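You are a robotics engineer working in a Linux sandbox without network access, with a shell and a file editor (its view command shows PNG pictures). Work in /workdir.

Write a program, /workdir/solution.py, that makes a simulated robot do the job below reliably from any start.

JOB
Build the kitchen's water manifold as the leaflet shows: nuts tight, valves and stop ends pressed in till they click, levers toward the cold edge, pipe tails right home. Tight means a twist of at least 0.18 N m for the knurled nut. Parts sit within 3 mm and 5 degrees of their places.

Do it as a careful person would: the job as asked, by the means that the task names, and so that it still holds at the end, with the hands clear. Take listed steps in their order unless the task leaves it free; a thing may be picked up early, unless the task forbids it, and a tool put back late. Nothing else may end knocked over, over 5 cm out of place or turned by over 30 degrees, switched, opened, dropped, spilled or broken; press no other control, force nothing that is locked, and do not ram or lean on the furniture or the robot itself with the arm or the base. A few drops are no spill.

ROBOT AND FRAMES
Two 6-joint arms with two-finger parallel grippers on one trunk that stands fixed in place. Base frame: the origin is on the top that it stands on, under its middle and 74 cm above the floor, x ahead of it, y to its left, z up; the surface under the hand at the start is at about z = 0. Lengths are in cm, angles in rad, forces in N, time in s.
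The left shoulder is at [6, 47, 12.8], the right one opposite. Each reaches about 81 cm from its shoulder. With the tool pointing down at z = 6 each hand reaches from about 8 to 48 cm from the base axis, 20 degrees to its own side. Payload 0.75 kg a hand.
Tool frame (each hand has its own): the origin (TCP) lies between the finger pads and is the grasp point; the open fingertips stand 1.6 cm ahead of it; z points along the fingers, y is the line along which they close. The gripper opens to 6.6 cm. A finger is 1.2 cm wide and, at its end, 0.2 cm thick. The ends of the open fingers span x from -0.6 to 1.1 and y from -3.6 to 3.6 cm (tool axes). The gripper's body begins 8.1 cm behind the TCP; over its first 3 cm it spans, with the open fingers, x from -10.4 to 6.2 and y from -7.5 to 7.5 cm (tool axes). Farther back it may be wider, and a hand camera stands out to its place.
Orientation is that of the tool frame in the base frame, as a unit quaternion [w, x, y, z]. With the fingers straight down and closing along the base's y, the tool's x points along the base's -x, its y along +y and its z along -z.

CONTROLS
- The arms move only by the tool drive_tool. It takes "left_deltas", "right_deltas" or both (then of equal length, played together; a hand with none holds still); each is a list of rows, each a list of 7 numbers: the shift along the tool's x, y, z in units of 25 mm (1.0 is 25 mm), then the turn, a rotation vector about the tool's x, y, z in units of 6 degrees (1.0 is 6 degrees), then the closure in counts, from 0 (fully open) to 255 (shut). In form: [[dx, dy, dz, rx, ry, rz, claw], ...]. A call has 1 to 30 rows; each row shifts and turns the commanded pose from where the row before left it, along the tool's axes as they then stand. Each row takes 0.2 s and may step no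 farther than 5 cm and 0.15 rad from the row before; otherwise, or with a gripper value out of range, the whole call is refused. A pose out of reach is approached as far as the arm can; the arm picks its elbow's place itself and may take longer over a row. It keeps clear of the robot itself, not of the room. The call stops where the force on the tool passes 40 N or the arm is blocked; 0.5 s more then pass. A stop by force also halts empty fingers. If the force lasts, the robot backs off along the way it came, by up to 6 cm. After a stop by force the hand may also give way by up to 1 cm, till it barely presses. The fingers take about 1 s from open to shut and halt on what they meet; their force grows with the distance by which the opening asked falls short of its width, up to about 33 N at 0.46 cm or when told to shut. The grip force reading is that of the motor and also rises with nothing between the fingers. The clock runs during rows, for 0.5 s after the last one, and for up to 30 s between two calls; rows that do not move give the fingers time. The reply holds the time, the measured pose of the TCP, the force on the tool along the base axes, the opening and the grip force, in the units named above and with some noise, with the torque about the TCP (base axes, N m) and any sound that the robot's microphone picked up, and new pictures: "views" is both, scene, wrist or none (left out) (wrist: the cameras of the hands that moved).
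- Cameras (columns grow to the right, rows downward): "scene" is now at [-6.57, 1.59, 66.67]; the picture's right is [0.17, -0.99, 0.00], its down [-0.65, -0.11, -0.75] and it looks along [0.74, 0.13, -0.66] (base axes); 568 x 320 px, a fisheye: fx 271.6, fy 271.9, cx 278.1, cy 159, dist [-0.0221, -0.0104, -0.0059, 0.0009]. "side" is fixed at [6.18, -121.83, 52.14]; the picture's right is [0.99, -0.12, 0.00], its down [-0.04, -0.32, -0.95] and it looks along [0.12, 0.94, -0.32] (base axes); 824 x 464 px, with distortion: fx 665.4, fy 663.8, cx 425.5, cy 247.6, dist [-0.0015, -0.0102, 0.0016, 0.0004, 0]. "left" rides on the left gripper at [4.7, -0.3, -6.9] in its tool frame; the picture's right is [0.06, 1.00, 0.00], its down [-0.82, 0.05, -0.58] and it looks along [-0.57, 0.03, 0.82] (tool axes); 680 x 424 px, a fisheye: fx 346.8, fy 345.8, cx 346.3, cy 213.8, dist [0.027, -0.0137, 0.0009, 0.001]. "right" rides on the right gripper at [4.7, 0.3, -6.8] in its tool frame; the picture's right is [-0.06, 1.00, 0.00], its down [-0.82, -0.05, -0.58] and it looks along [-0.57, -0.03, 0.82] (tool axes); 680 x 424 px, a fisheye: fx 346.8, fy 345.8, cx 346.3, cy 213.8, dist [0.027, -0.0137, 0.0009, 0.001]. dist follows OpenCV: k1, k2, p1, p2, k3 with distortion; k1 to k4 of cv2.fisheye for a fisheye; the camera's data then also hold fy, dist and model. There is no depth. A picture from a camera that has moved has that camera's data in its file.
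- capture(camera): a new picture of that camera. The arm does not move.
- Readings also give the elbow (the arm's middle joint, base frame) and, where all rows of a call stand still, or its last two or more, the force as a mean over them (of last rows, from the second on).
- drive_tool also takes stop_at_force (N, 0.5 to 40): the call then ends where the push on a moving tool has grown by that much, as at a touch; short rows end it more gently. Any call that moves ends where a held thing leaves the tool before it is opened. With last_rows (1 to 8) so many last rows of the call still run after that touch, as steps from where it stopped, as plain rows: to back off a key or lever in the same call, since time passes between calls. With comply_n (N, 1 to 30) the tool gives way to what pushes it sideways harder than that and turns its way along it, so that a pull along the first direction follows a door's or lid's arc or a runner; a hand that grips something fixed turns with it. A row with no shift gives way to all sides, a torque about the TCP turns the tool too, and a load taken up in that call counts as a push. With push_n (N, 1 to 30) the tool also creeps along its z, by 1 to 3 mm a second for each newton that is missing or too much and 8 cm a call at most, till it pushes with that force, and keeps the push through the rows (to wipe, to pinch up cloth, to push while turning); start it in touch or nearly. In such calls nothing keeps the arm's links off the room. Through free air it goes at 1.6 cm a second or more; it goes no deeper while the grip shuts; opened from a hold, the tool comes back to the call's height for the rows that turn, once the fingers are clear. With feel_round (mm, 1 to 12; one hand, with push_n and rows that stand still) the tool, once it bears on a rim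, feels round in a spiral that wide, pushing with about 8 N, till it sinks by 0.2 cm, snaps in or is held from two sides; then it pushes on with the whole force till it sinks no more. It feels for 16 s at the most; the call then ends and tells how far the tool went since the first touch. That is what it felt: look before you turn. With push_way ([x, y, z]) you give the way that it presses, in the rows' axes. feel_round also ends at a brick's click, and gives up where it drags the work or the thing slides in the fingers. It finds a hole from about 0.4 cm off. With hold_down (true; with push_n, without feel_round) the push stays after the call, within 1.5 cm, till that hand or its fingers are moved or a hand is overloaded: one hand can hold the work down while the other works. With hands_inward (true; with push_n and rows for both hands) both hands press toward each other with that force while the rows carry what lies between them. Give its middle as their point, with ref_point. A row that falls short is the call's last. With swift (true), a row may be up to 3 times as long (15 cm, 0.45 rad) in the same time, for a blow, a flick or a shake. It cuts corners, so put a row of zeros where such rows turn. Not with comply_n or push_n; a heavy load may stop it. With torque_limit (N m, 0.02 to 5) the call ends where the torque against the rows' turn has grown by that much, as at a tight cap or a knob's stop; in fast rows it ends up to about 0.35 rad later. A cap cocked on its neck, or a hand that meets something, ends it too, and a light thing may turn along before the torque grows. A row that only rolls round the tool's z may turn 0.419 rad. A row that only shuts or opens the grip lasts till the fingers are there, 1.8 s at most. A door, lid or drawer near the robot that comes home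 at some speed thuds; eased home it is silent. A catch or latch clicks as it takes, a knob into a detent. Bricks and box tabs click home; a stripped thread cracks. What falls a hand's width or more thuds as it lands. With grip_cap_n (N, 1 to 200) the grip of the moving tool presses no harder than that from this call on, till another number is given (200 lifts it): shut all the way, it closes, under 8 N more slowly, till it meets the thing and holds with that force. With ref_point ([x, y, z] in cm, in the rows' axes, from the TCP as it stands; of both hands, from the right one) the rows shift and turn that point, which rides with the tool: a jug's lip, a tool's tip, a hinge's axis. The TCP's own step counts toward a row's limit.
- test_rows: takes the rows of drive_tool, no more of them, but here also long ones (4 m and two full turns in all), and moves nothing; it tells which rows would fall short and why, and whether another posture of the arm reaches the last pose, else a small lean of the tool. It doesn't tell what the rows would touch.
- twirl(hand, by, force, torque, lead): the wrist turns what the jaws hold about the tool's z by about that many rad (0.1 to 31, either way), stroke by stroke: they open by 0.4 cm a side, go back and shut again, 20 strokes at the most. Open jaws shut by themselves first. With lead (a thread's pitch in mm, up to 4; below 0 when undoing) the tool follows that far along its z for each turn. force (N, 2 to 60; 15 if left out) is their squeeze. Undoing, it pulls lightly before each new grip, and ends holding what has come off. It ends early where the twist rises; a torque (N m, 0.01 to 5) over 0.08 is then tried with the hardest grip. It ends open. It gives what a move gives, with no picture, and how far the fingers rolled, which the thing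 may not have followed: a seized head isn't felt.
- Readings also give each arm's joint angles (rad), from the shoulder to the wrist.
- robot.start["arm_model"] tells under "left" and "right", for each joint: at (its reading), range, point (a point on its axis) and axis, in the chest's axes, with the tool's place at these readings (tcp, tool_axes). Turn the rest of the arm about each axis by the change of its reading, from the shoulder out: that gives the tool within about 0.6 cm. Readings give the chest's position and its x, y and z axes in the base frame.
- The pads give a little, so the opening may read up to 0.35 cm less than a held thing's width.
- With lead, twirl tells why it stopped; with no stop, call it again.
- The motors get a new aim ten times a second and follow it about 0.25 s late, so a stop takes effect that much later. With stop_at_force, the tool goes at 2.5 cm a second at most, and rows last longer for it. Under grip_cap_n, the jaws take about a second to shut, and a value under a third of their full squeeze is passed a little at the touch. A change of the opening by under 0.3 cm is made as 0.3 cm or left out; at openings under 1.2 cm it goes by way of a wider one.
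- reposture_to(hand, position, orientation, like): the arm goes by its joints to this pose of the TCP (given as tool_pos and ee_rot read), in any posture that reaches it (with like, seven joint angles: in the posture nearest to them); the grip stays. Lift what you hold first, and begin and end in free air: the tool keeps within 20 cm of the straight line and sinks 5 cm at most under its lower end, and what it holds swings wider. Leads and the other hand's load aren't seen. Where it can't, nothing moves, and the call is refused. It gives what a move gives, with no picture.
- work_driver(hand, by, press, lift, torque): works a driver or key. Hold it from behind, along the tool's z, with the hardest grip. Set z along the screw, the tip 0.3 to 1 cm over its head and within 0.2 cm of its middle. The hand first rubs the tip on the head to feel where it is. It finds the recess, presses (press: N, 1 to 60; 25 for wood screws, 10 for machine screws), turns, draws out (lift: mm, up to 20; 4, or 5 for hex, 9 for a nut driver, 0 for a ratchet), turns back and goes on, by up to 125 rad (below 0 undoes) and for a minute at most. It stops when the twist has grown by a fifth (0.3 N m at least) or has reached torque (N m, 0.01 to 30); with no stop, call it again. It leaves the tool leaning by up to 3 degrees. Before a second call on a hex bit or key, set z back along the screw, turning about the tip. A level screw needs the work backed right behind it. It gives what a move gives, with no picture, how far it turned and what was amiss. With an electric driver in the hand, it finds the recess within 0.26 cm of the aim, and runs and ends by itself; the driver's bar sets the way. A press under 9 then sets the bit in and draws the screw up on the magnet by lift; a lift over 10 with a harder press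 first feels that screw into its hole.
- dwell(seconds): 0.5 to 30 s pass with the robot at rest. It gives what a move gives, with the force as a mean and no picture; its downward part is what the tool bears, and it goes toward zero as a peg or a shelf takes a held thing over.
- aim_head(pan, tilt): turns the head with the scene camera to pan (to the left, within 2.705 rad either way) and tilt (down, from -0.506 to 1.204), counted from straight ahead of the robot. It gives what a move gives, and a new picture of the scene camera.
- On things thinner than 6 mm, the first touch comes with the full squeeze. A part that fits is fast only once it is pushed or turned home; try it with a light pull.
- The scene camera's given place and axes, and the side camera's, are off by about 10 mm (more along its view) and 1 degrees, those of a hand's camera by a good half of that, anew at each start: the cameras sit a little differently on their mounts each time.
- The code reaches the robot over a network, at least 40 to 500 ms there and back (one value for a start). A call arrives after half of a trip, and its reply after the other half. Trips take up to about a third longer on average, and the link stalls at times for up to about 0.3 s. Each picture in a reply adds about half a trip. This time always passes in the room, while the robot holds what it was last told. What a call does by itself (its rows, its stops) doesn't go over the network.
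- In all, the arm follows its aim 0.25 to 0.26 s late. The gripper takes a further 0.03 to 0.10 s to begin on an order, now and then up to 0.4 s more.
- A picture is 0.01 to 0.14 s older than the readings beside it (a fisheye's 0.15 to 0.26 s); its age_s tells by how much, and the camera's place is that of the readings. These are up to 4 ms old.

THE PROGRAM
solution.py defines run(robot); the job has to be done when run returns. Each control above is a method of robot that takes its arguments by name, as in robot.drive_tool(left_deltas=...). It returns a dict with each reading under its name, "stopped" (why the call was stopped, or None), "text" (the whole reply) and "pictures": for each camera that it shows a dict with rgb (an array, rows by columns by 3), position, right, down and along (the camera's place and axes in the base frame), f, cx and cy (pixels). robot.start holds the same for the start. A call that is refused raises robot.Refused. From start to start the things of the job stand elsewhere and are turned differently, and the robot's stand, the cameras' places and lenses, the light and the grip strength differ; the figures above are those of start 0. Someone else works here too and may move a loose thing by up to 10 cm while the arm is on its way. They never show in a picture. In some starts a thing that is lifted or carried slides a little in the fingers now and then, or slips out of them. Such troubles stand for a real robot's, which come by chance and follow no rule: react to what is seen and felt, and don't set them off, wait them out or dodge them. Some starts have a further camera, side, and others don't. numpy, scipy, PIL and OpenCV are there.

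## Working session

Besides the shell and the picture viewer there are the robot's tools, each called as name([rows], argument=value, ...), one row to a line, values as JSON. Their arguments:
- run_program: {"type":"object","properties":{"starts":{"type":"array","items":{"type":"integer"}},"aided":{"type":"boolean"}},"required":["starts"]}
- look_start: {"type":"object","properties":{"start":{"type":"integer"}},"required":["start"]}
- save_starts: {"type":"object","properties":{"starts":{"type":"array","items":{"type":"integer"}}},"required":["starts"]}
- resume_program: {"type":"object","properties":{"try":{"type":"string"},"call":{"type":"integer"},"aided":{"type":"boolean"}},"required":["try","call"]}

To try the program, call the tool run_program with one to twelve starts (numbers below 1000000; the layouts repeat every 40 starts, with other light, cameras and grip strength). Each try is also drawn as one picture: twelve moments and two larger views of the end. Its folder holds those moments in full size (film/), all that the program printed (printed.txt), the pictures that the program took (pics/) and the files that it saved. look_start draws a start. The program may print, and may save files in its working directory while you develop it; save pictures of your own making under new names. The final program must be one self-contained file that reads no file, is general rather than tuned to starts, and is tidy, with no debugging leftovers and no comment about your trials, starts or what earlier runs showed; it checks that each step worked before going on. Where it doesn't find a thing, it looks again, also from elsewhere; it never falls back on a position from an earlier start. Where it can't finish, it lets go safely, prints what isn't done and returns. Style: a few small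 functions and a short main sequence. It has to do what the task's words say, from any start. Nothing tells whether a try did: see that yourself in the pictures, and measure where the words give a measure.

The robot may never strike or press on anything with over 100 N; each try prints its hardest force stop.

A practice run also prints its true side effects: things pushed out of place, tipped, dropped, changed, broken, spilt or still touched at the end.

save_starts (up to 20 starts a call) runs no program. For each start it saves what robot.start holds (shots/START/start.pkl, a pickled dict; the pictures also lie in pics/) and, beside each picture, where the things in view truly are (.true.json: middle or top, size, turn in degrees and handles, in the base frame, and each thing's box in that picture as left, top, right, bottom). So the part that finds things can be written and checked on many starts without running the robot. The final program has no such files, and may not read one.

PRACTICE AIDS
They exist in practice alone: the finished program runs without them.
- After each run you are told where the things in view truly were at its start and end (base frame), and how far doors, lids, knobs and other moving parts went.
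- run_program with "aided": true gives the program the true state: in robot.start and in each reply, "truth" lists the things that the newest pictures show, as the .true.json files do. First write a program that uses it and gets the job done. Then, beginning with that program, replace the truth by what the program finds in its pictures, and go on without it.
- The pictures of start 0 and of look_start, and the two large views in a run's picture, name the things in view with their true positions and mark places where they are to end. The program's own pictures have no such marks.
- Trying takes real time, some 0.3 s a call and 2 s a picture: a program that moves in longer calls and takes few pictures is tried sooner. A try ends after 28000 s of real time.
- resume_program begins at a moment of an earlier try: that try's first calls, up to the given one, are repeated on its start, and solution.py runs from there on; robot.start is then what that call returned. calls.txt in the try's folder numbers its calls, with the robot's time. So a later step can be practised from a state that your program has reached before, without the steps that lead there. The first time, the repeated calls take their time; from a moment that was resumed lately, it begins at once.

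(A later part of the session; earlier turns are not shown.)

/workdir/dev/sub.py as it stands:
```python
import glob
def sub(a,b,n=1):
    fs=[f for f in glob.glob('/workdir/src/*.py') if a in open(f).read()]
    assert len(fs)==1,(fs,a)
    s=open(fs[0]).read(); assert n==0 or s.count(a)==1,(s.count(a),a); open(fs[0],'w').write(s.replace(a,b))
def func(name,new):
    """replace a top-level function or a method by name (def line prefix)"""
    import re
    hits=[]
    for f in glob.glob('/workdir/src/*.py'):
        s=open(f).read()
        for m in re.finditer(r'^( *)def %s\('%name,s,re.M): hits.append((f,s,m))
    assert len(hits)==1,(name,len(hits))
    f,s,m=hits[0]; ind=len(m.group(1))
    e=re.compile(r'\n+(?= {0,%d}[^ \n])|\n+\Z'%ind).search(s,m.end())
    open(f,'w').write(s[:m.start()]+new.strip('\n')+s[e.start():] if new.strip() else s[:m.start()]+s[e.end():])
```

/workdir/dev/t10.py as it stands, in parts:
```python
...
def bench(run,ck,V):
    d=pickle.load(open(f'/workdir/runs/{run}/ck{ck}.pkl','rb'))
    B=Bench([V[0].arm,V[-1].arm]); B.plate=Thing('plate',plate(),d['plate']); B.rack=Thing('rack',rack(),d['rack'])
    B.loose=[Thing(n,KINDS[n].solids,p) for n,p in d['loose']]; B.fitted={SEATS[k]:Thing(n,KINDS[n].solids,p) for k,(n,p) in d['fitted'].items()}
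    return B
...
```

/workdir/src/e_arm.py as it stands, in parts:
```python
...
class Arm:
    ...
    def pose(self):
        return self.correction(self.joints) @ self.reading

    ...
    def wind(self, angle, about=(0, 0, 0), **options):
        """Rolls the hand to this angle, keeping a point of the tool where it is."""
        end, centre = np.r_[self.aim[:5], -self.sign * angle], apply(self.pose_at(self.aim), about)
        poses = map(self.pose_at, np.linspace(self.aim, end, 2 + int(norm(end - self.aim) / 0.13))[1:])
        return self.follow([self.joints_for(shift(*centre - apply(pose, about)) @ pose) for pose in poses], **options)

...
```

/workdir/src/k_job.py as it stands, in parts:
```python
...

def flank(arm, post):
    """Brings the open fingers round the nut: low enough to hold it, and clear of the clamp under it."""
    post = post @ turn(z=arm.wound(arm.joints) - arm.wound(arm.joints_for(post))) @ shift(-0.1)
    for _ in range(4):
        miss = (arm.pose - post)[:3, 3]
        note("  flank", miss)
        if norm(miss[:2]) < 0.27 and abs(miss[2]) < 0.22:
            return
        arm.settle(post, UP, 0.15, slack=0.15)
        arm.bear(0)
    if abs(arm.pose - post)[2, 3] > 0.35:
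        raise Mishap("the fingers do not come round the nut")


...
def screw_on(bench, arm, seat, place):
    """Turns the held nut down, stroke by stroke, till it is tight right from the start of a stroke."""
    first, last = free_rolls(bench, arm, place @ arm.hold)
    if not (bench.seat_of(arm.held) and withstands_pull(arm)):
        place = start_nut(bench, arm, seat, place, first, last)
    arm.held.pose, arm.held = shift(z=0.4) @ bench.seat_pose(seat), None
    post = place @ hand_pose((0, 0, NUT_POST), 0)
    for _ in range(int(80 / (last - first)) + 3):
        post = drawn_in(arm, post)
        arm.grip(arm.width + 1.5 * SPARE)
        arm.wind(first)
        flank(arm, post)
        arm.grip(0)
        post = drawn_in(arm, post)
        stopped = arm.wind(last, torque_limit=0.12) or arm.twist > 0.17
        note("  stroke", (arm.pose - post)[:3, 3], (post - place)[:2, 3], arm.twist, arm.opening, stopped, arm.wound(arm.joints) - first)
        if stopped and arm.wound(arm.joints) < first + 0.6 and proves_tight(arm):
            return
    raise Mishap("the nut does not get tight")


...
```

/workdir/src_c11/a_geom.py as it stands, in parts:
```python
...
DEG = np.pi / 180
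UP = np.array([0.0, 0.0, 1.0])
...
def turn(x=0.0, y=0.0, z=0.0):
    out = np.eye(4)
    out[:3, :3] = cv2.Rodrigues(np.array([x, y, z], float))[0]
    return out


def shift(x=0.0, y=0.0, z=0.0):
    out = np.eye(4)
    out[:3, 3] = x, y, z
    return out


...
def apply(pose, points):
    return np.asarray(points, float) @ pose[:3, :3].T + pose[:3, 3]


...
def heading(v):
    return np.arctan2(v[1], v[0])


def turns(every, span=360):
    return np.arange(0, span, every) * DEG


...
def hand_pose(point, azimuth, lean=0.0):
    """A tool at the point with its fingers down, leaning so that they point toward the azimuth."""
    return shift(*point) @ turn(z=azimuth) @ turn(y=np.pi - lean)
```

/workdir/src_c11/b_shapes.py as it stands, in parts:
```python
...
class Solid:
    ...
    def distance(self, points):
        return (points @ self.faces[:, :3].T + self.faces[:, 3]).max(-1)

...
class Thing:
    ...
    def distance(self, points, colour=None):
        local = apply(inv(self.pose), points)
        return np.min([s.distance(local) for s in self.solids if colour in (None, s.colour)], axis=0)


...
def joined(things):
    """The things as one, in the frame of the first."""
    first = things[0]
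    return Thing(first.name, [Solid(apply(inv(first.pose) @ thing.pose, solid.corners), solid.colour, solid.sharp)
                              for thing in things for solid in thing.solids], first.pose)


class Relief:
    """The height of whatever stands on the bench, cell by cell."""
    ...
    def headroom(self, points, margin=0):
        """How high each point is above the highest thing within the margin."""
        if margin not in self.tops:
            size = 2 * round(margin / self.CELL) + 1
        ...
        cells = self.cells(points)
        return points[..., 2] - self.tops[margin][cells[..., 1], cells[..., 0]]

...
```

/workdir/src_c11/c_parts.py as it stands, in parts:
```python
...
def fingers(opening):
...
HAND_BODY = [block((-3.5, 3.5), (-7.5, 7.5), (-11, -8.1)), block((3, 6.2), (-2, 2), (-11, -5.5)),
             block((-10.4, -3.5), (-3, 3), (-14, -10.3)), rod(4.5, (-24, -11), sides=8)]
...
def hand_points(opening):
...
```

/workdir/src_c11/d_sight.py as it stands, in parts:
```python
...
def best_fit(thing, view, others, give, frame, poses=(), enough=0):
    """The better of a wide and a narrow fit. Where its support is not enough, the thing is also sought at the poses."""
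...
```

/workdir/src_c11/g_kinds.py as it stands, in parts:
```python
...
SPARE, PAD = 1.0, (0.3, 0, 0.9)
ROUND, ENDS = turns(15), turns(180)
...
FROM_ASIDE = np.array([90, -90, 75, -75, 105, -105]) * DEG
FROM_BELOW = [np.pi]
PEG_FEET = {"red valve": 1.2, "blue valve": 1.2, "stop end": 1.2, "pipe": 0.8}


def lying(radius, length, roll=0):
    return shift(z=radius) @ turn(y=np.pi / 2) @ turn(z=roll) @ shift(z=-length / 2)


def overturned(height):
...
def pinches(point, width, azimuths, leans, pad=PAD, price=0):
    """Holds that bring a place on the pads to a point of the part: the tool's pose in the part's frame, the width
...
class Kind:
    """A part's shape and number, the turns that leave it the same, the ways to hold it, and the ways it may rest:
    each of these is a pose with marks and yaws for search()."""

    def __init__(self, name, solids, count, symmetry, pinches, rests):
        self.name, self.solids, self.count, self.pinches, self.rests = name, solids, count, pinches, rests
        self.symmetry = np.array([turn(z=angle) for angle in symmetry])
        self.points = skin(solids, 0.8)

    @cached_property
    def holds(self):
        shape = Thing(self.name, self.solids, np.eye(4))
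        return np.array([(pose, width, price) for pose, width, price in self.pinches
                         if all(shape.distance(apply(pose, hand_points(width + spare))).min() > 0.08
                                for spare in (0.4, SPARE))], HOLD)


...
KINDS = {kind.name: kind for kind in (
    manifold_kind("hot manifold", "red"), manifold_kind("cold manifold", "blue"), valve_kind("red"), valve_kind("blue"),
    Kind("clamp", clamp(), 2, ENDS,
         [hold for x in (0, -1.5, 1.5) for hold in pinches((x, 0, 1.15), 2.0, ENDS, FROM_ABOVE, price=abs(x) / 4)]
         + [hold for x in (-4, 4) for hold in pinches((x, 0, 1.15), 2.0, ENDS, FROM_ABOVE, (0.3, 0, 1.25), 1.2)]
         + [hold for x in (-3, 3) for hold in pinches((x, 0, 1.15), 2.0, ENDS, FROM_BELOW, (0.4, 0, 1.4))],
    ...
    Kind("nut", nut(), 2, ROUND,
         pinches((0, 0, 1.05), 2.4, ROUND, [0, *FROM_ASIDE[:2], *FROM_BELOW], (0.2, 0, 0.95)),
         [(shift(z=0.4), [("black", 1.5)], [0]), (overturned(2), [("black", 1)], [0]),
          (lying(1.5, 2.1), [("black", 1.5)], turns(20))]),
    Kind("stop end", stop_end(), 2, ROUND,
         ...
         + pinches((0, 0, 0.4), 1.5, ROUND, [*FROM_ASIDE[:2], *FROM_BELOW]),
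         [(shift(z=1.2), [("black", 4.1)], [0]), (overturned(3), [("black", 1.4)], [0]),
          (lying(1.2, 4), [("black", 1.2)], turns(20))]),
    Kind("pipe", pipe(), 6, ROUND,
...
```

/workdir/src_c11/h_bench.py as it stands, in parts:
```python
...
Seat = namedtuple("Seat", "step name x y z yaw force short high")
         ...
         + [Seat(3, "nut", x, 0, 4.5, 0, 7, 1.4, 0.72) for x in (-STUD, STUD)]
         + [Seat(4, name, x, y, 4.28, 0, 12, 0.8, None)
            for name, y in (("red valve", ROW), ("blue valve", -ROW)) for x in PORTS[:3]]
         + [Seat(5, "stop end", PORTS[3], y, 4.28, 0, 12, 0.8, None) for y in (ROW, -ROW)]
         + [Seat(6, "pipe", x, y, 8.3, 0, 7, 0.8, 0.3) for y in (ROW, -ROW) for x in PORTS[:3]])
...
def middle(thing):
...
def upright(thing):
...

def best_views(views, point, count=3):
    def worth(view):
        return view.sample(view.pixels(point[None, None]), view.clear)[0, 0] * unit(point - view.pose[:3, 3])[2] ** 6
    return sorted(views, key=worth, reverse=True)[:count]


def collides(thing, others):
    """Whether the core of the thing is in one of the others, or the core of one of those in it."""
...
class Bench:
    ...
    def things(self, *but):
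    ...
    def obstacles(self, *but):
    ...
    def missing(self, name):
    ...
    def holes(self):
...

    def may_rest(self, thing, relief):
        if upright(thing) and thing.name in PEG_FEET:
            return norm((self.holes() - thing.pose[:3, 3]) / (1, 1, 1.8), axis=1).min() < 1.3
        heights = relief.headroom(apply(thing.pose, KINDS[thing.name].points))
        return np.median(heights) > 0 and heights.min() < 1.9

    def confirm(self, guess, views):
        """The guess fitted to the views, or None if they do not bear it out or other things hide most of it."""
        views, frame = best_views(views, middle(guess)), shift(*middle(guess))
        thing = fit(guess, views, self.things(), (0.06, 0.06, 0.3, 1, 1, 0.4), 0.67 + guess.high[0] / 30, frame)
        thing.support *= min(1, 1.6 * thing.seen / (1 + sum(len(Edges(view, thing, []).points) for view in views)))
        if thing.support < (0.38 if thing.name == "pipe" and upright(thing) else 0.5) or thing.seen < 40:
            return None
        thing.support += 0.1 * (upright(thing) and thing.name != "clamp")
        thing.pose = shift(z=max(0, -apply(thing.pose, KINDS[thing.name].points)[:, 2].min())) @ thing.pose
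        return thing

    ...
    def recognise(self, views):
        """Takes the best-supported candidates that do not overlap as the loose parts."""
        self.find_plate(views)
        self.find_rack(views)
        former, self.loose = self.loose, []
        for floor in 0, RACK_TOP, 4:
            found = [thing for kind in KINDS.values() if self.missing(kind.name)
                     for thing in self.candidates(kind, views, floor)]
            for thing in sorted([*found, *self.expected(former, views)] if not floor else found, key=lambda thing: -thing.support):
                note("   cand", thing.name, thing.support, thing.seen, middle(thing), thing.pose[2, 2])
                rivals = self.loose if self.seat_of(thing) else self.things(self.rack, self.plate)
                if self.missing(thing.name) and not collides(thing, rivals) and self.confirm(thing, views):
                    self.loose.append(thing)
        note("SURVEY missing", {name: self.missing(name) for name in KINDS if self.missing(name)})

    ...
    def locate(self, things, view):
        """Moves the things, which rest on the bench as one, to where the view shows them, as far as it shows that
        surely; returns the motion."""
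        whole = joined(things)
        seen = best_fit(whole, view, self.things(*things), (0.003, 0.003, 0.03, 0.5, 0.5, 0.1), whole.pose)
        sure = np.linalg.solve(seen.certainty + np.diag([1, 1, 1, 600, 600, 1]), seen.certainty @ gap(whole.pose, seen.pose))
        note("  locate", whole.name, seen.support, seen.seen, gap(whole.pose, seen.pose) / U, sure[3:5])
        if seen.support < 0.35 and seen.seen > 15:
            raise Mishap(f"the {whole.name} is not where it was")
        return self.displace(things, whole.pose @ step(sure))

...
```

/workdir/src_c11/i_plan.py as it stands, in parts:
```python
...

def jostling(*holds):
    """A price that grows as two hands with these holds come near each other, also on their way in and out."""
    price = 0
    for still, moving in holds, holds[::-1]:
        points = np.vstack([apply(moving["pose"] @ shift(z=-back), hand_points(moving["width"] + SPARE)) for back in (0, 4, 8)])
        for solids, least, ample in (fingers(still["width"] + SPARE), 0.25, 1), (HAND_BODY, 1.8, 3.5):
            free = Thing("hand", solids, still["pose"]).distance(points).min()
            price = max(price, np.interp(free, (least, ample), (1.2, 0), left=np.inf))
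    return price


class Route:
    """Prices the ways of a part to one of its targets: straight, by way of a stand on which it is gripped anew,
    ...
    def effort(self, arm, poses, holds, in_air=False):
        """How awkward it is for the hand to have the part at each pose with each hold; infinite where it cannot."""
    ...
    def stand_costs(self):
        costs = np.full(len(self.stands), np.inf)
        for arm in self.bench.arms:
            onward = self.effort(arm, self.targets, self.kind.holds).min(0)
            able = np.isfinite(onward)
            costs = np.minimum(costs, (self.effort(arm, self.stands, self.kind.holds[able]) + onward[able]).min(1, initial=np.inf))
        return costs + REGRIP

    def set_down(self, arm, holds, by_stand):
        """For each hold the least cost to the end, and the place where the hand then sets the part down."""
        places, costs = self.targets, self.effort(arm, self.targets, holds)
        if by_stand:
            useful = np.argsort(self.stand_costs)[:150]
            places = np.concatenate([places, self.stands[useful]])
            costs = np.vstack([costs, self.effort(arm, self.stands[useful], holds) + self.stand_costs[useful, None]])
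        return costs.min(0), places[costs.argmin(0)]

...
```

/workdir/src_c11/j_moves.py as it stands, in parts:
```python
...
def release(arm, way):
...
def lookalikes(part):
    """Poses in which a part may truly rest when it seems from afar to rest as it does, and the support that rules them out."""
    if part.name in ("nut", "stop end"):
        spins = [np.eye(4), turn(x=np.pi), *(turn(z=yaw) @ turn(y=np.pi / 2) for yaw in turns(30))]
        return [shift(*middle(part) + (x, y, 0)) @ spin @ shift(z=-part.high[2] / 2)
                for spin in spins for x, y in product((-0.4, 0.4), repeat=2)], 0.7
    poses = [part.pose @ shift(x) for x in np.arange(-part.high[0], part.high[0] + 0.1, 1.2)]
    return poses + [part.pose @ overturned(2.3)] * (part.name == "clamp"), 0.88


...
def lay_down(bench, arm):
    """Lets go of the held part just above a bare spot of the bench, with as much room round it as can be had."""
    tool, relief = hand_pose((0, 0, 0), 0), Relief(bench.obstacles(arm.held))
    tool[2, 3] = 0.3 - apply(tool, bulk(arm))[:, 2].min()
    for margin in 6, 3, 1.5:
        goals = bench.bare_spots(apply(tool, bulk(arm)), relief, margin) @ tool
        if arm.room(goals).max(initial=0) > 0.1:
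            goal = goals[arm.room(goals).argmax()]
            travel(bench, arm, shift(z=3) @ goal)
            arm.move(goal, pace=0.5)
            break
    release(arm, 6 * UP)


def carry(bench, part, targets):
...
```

```bash
cd /workdir && cat > dev/e12c.py <<'EOF'
from sub import *
sub('''        arm.wind(first)
        flank(arm, post)''','''        flank(arm, post)
        arm.wind(first)
        flank(arm, post)''')
# tilted nut
sub('''def lying(radius, length, roll=0):
    return shift(z=radius) @ turn(y=np.pi / 2) @ turn(z=roll) @ shift(z=-length / 2)''','''def lying(radius, length, roll=0, tilt=np.pi / 2):
    return shift(z=radius) @ turn(y=tilt) @ turn(z=roll) @ shift(z=-length / 2)''')
sub('''         pinches((0, 0, 1.05), 2.4, ROUND, [0, *FROM_ASIDE[:2], *FROM_BELOW], (0.2, 0, 0.95)),''',
    '''         pinches((0, 0, 1.05), 2.4, ROUND, [0, *FROM_ASIDE[:2], *FROM_BELOW, 0.6, -0.6], (0.2, 0, 0.95)),''')
sub('''          (lying(1.5, 2.1), [("black", 1.5)], turns(20))]),''','''          (lying(1.5, 2.1), [("black", 1.5)], turns(20)), (lying(1.5, 2.1, 0, ON_BOSS), [("black", 1.6)], turns(20))]),''')
sub('''FROM_BELOW = [np.pi]
''','''FROM_BELOW, ON_BOSS = [np.pi], 42.5 * DEG
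''')
sub('''*(turn(z=yaw) @ turn(y=np.pi / 2) for yaw in turns(30))]''','''
                 *(turn(z=yaw) @ turn(y=tilt) for yaw in turns(30) for tilt in (np.pi / 2, ON_BOSS))]''')
sub('''turn(x=np.pi), 
''','''turn(x=np.pi),
''')
sub('''        places, costs = self.targets, self.effort(arm, self.targets, holds)
''','''        places, costs = self.targets, self.final_effort(arm, holds)
''')
sub('''            onward = self.effort(arm, self.targets, self.kind.holds).min(0)''','''            onward = self.final_effort(arm, self.kind.holds).min(0)''')
sub('''    @cached_property
    def stand_costs(self):''','''    def final_effort(self, arm, holds):
        """The effort at the targets, where a nut has to be held along its axis."""
        askew = (self.kind.name == "nut") & (holds["pose"][:, 2, 2] > -0.99)
        return np.where(askew, np.inf, self.effort(arm, self.targets, holds))

    @cached_property
    def stand_costs(self):''')
# hand-over
func('jostling','''
def jostling(*holds):
    """A price that grows as two hands with these holds come near each other, also on their way in and out."""
    price = 0
    for still, moving in holds, holds[::-1]:
        points = np.vstack([apply(moving["pose"] @ shift(z=-back), hand_points(moving["width"] + spare))
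                            for back, spare in ((0, 0), (0, SPARE), (1.3, SPARE), (4, SPARE), (8, SPARE))])
        for solids, least, ample in (fingers(still["width"]), 0.2, 1), (HAND_BODY, 1.8, 3.5):
            free = Thing("hand", solids, still["pose"]).distance(points).min()
            price = max(price, np.interp(free, (least, ample), (1.2, 0), left=np.inf))
    return price
''')
# laid-down parts
sub('''    tool, relief = hand_pose((0, 0, 0), 0), Relief(bench.obstacles(arm.held))
''','''    part, tool, relief = arm.held, hand_pose((0, 0, 0), 0), Relief(bench.obstacles(arm.held))
''')
sub('''    release(arm, 6 * UP)
''','''    release(arm, 6 * UP)
    part.pose = shift(z=-lowest(part)) @ part.pose
''')
sub('''def best_views(''','''def lowest(part):
    return apply(part.pose, KINDS[part.name].points)[:, 2].min()


def best_views(''')
sub('max(0, -apply(thing.pose, KINDS[thing.name].points)[:, 2].min())','max(0, -lowest(thing))')
func('may_rest','''
    def may_rest(self, thing, relief):
        standing = upright(thing) and thing.name in PEG_FEET
        if standing and norm((self.holes() - thing.pose[:3, 3]) / (1, 1, 1.8), axis=1).min() < 1.3:
            return True
        heights = relief.headroom(apply(thing.pose, KINDS[thing.name].points))
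        return abs(heights.min()) < 0.7 if standing else np.median(heights) > 0 and heights.min() < 1.9
''')
sub('''(overturned(3), [("black", 1.4)], [0]),
          (lying(1.2, 4)''','''(shift(), [("black", 2.8)], [0]),
          (overturned(3), [("black", 1.4)], [0]), (lying(1.2, 4)''')
sub('''                if self.missing(thing.name) and not collides(thing, rivals) and self.confirm(thing, views):
                    self.loose.append(thing)''','''                perched = floor and Relief(self.loose).headroom(middle(thing) * (1, 1, 0), 0.3) < 0
                if self.missing(thing.name) and not (perched or collides(thing, rivals)) and self.confirm(thing, views):
                    self.loose.append(thing)''')
# levelling
sub('''        whole = joined(things)
        seen = best_fit(whole, view, self.things(*things), (0.003, 0.003, 0.03, 0.5, 0.5, 0.1), whole.pose)
''','''        whole = joined(things)
        whole.pose = shift(*whole.pose[:3, 3] * (1, 1, 0.4)) @ turn(z=heading(whole.pose[:, 0]))
        seen = best_fit(whole, view, self.things(*things), (0.003, 0.003, 0.03, 0.5, 0.5, 0.1), whole.pose)
''')
sub('Seat(4, name, x, y, 4.28, 0, 12, 0.8, None)','Seat(4, name, x, y, 4.28, 0, 12, 0.92, None)')
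sub('y, 4.28, 0, 12, 0.8, None) for y in','y, 4.28, 0, 12, 0.92, None) for y in')
EOF
cd dev && python3 e12c.py; cd ..; export OMP_NUM_THREADS=1; timeout 500 python3 dev/t42.py -v 031_start182:66 031_start182:462 2>&1 | grep -E "nut|start"
```

```text
   cand nut 0.8671232876712328 68 [47.49 32.44  0.83] 0.9997665591800544
   cand nut 0.7027027027027027 69 [47.49 32.42  1.32] -0.9999870670680713
   cand nut 0.6376811594202898 64 [47.74 32.36  1.25] 0.017437461293313368
   cand nut 0.6164383561643836 68 [47.64 32.42  1.06] 0.7481757802357473
   cand nut 0.5882352941176471 80 [ 30.72 -27.4    4.1 ] -0.999773812952537
SURVEY missing {'nut': 1}
031_start182 66 62s was {'nut': 1} now {'nut': 1} [('blue valve', [27.2, -45.8, 1.3], np.float64(0.67), np.float64(0.0))]
   cand nut 0.7666666666666667 55 [42.76 20.1   1.12] 0.6795884736099591
   cand nut 0.6 65 [42.7  19.86  1.08] 0.9999781029843476
   cand nut 0.532258064516129 57 [42.67 20.27  1.44] 0.012266136423931925
   cand nut 0.5135135135135135 69 [42.73 19.85  1.55] -0.9999054648960525
031_start182 462 42s was {} now {} [('nut', [42.8, 20.1, 1.1], np.float64(0.77), np.float64(0.7))]
```

```bash
cd /workdir; ls; wc -l src/*.py; cat dev/build.sh; cat dev/full.py
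```

```text
dev
out
pics
runs
shots
solution.py
src
src_c10
src_c11
src_c4
src_c5
src_c6
src_c7
src_c9
src_old
start0
   74 src/a_geom.py
  121 src/b_shapes.py
   86 src/c_parts.py
  205 src/d_sight.py
  228 src/e_arm.py
   88 src/f_calib.py
   83 src/g_kinds.py
  224 src/h_bench.py
  117 src/i_plan.py
  312 src/j_moves.py
  242 src/k_job.py
    2 src/z_main.py
 1782 total
#!/bin/bash
# usage: build.sh [experiment.py]
cd /workdir
if [ -n "$1" ]; then cat src/[a-x]_*.py dev/logger.py "$@" > solution.py; else cat src/*.py > solution.py; fi
def main(robot):
    build(Bench([Arm(robot, "left"), Arm(robot, "right")]))
```

```bash
cd /workdir; cat src/a_geom.py src/b_shapes.py src/c_parts.py
```

```text
"""Builds the water manifold of the leaflet. Lengths in cm, poses as 4 x 4 matrices in the base frame."""
from collections import namedtuple
from contextlib import suppress
from functools import cache, cached_property
from itertools import islice, product

import cv2
import numpy as np
from numpy.linalg import inv, norm
from scipy.spatial import ConvexHull
from scipy.spatial.transform import Rotation

DEG = np.pi / 180
UP = np.array([0.0, 0.0, 1.0])


class Mishap(Exception):
    """A step did not go as planned."""


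# ---------------------------------------------------------------- poses

def turn(x=0.0, y=0.0, z=0.0):
    out = np.eye(4)
    out[:3, :3] = cv2.Rodrigues(np.array([x, y, z], float))[0]
    return out


def shift(x=0.0, y=0.0, z=0.0):
    out = np.eye(4)
    out[:3, 3] = x, y, z
    return out


def step(six):
    """The pose given by a rotation vector and a shift."""
    return shift(*six[3:]) @ turn(*six[:3])


def gap(a, b):
    """The step that leads from pose a to pose b, in a's axes."""
    d = inv(a) @ b
    return np.r_[Rotation.from_matrix(d[:3, :3]).as_rotvec(), d[:3, 3]]


def apply(pose, points):
    return np.asarray(points, float) @ pose[:3, :3].T + pose[:3, 3]


def unit(v):
    return v / (norm(v, axis=-1, keepdims=True) + 1e-12)


def heading(v):
    return np.arctan2(v[1], v[0])


def turns(every, span=360):
    return np.arange(0, span, every) * DEG


def improve(misses, x, spread, slack):
    """One robust least-squares step for x, which is expected within spread of 0; also the data's certainty."""
    now = misses(x)
    slopes = np.array([misses(x + 1e-4 * nudge) - now for nudge in np.eye(len(x))]).T / 1e-4
    weights = 1 / (4 * (slack ** 2 + now ** 2))
    certainty = slopes.T @ (slopes * weights[:, None])
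    return x - np.linalg.solve(certainty + np.diag(spread ** -2.0), slopes.T @ (now * weights) + x / spread ** 2), certainty


def hand_pose(point, azimuth, lean=0.0):
    """A tool at the point with its fingers down, leaning so that they point toward the azimuth."""
    return shift(*point) @ turn(z=azimuth) @ turn(y=np.pi - lean)

# ---------------------------------------------------------------- shapes

COLOURS = {"red": (200, 45, 45), "blue": (45, 85, 170), "copper": (165, 75, 35), "brass": (190, 140, 30),
           "white": (200, 200, 200), "black": (45, 45, 45), "hole": (5, 5, 5), "wood": (200, 165, 115)}


class Solid:
    """A convex piece of a thing. Its outline is sought in the pictures unless it is not sharp."""

    def __init__(self, corners, colour=None, sharp=True):
        self.corners, self.colour, self.sharp = np.array(corners, float), colour, sharp and colour is not None
        self.faces = np.unique(ConvexHull(self.corners).equations.round(5), axis=0)
        self.middle = self.corners.mean(0)
        self.radius = norm(self.corners - self.middle, axis=1).max()

    def distance(self, points):
        return (points @ self.faces[:, :3].T + self.faces[:, 3]).max(-1)

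    def entry(self, eye, rays):
        """How far each ray runs before it meets the solid."""
        near = np.flatnonzero(norm(np.cross(rays, self.middle - eye), axis=1) < self.radius)
        slope = rays[near] @ self.faces[:, :3].T + 1e-12
        run = -(self.faces[:, :3] @ eye + self.faces[:, 3]) / slope
        enter, leave = np.where(slope < 0, run, 0).max(1), np.where(slope > 0, run, np.inf).min(1)
        out = np.full(len(rays), np.inf)
        out[near] = np.where(enter < leave, enter, np.inf)
        return out

    def outline(self, eye, spacing):
        """Points on the outline as seen from the eye, and the outward normals there."""
        look = unit(self.middle - eye)
        offsets = self.corners - eye
        if (offsets @ look).min() < 0.1:
            return np.zeros((0, 3)), np.zeros((0, 3))
        flat = offsets @ np.linalg.svd(look[None])[2][1:].T / (offsets @ look)[:, None]
        ring = cv2.convexHull(flat.astype(np.float32), returnPoints=False).ravel()
        first, second = self.corners[ring], self.corners[np.roll(ring, -1)]
        across = np.cross(unit(first - eye), unit(second - eye))
        run = np.r_[0, np.cumsum(norm(across, axis=1))]
        side, share = np.divmod(np.interp(np.arange(spacing / 2, run[-1], spacing), run, np.arange(len(run))), 1)
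        side = side.astype(int)
        normals = unit(across * -np.sign(across @ look)[:, None])
        return first[side] + share[:, None] * (second - first)[side], normals[side]


def block(xs, ys, zs, colour=None, sharp=True):
    return Solid([(x, y, z) for x in xs for y in ys for z in zs], colour, sharp)


def rod(radius, zs, colour=None, sharp=True, at=np.eye(4), sides=24):
    """A round solid, with one radius or with one for each height."""
    angles = np.arange(sides) * 2 * np.pi / sides
    return Solid(apply(at, [(r * np.cos(a), r * np.sin(a), z) for a in angles for r, z in np.broadcast(radius, zs)]),
                 colour, sharp)


class Thing:
    def __init__(self, name, solids, pose):
        self.name, self.solids, self.pose = name, solids, pose
        corners = np.vstack([solid.corners for solid in solids])
        self.low, self.high = corners.min(0), corners.max(0)

    def at(self, pose):
        return Thing(self.name, self.solids, pose)

    def distance(self, points, colour=None):
        local = apply(inv(self.pose), points)
        return np.min([s.distance(local) for s in self.solids if colour in (None, s.colour)], axis=0)


def skin(solids, spacing):
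    """Points all over the solids, about this far apart."""
    points = [solid.corners for solid in solids]
    for corners in points[:]:
        pairs = corners[ConvexHull(corners).simplices[:, [[0, 1], [1, 2], [2, 0]]].reshape(-1, 2)]
        points += [np.linspace(a, b, 2 + int(norm(b - a) / spacing)) for a, b in pairs]
    points = np.vstack(points)
    return points[np.unique(np.round(points / spacing), axis=0, return_index=True)[1]]


def joined(things):
    """The things as one, in the frame of the first."""
    first = things[0]
    return Thing(first.name, [Solid(apply(inv(first.pose) @ thing.pose, solid.corners), solid.colour, solid.sharp)
                              for thing in things for solid in thing.solids], first.pose)


class Relief:
    """The height of whatever stands on the bench, cell by cell."""
    CELL, CORNER, SIZE = 0.15, np.float32([-20, -75]), (640, 1000)

    def __init__(self, things):
        self.tops = {0: np.zeros(self.SIZE[::-1], np.float32)}
        pieces = [apply(thing.pose, solid.corners) for thing in things for solid in thing.solids]
        for corners in sorted(pieces, key=lambda corners: corners[:, 2].max()):
            cv2.fillConvexPoly(self.tops[0], cv2.convexHull(self.cells(corners)), corners[:, 2].max())

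    def cells(self, points):
        return np.clip((points[..., :2] - self.CORNER) / self.CELL, 0, np.float32(self.SIZE) - 1).astype(np.int32)

    def headroom(self, points, margin=0):
        """How high each point is above the highest thing within the margin."""
        if margin not in self.tops:
            size = 2 * round(margin / self.CELL) + 1
            self.tops[margin] = cv2.dilate(self.tops[0], cv2.getStructuringElement(cv2.MORPH_ELLIPSE, (size, size)))
        cells = self.cells(points)
        return points[..., 2] - self.tops[margin][cells[..., 1], cells[..., 0]]

    def crowding(self, tools, points):
        """A price for each tool pose, which grows as the tool's points come near to things."""
        prices, points = np.zeros(len(tools)), np.float32(points)
        for chunk in np.array_split(np.arange(len(tools)), 1 + len(tools) // 500):
            placed = points @ np.float32(tools[chunk, :3, :3].swapaxes(1, 2)) + np.float32(tools[chunk, None, :3, 3])
            placed[..., 2] += 0.15 + 0.15 * np.minimum(points[:, 2], 0)
            for margin, price in (0.9, 0.15), (0.6, 0.4), (0.3, 1.2), (0.15, 3), (0, np.inf):
                near = self.headroom(placed, margin).min(1) < 0
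                chunk, placed = chunk[near], placed[near]
                prices[chunk] = price
        return prices


# ---------------------------------------------------------------- the parts, each in its own frame

def fingers(opening):
    solids = []
    for side in (1, -1):
        tip = [(0.93, -0.03, 1.6), (-0.1, -0.03, 1.6), (0.93, 0.15, 1.5), (-0.1, 0.15, 1.5)]
        waist = [(1.44, 1.6, -1.4), (-1.25, 0.31, -1.4), (1.3, 0.0, -1.4), (-1.0, 1.6, -1.4)]
        root = [(2.5, 4.2, -6.2), (-3.1, 0.85, -6.2), (2.0, 0.6, -6.2), (-2.5, 4.2, -6.2)]
        for corners, sharp in ((tip + waist, True), (waist + root, False)):
            solids.append(Solid([(x, side * (opening / 2 + y), z) for x, y, z in corners], "black", sharp))
    return solids


HAND_BODY = [block((-3.5, 3.5), (-7.5, 7.5), (-11, -8.1)), block((3, 6.2), (-2, 2), (-11, -5.5)),
             block((-10.4, -3.5), (-3, 3), (-14, -10.3)), rod(4.5, (-24, -11), sides=8)]


@cache
def hand_points(opening):
    return np.vstack([skin(fingers(opening)[::2], 0.6), skin(fingers(opening)[1::2], 1.2), skin(HAND_BODY, 2.5)])


PORTS, ROW, STUD, FLOOR = (-7.2, -2.4, 2.4, 7.2), 4.0, 10.8, 1.4


def plate():
    solids = [block((-13.5, 13.5), (-8.5, 8.5), (0, 0.8), "white", False)]
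    for side, colour in ((1, "red"), (-1, "blue")):
        solids += [block((-8.5, 8.5), side * np.array(ys), (0.8, 0.82), colour) for ys in ((2.6, 5.4), (6.7, 8.1))]
        solids.append(rod(0.3, (0.8, 5.4), "white", False, shift(x=side * STUD), 8))
        for xs in (9.6, 12.1), (-12.1, -9.6):
            solids += [block(xs, side * (ROW + np.array(ys)), (0.8, top), "black", False)
                       for ys, top in (((-2, -1.35), 2.8), ((-1.35, 1.35), FLOOR), ((1.35, 2), 2.8))]
        solids += [block(xs, side * (ROW + np.array([-2, 2])), (0.8, top), "black", False)
                   for xs, top in (((-12.5, -12.1), 1.7), ((12.1, 12.5), 2.8))]
    return solids


def manifold(colour):
    section = [(a * y, 1.3 + b * z) for a in (1, -1) for b in (1, -1) for y, z in ((1.3, 0.87), (0.87, 1.3))]
    along = shift(z=1.3) @ turn(y=np.pi / 2) @ turn(z=np.pi / 6)
    solids = [Solid([(x, y, z) for x in (-12, 12) for y, z in section], "brass"),
              rod(0.75, (-13.2, -12), "brass", False, along, 8), rod(1.3, (-15.25, -13.2), colour, True, along, 6)]
    for x in PORTS:
        solids += [rod(1.19, (3.85, 4.3), colour, True, shift(x)), rod(1.05, (2.6, 3.85), "brass", False, shift(x), 12),
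                   rod(0.79, (4.3, 4.31), "hole", False, shift(x), 8)]
    return solids


def clamp():
    solids = [block((-5.8, 5.8), (-1, 1), (1.38, 1.4), "white"), block((-5.8, 5.8), (-1, 1), (0.92, 1.38)),
              block((-5.4, 5.4), (-1, 1), (0.9, 0.92), "white"), rod(0.35, (1.4, 1.41), "hole"), rod(0.35, (0.89, 0.9), "hole")]
    for xs in (-5.8, -5.4), (5.4, 5.8):
        solids += [block(xs, (-1, 1), (0.02, 0.92)), block(xs, (-1, 1), (0, 0.02), "white")]
    return solids


def nut():
    return [rod(1.245, (0.5, 1.6), "black"), rod(0.7, (0, 0.5), "black"), rod(0.31, (1.6, 1.61), "hole"),
            rod(0.31, (-0.01, 0), "hole")]


LEVER = [block((-0.35, 0.35), (-2.35, -1.8), (2.15, 4.75), "white"), block((-0.35, 0.35), (-1.8, -1.2), (2.5, 3.3), "white", False)]


def valve(colour):
    return [rod(0.75, (0, 1.5), "white"), rod(1.27, (1.5, 5.4), colour), rod(1.32, (5.4, 5.85), "white"),
            rod(1.27, (5.85, 6), colour), rod(0.79, (6, 6.01), "hole"), *LEVER]


def stop_end():
    return [rod((1.19, 1.19, 1.09), (1.4, 2.9, 3), "black"), rod((0.6, 0.75, 0.75), (0, 0.15, 1.4), "black")]


def pipe():
    return [rod(0.755, (0, 7), "copper"), rod(0.65, (7, 7.01), "hole"), rod(0.65, (-0.01, 0), "hole")]


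HOLES, RACK_TOP = [(6.4 * i, 5.4 * k) for i in range(-1, 2) for k in range(-2, 3) if (i, k) != (1, -2)], 2.5


def rack():
    return ([block((-9.6, 9.6), (-13.5, 13.5), (0, RACK_TOP)), block((-10, 10), (-13.8, 13.8), (0, 0.8))]
            + [rod(0.85, (RACK_TOP, RACK_TOP + 0.02), "hole", True, shift(*hole), 16) for hole in HOLES])
```

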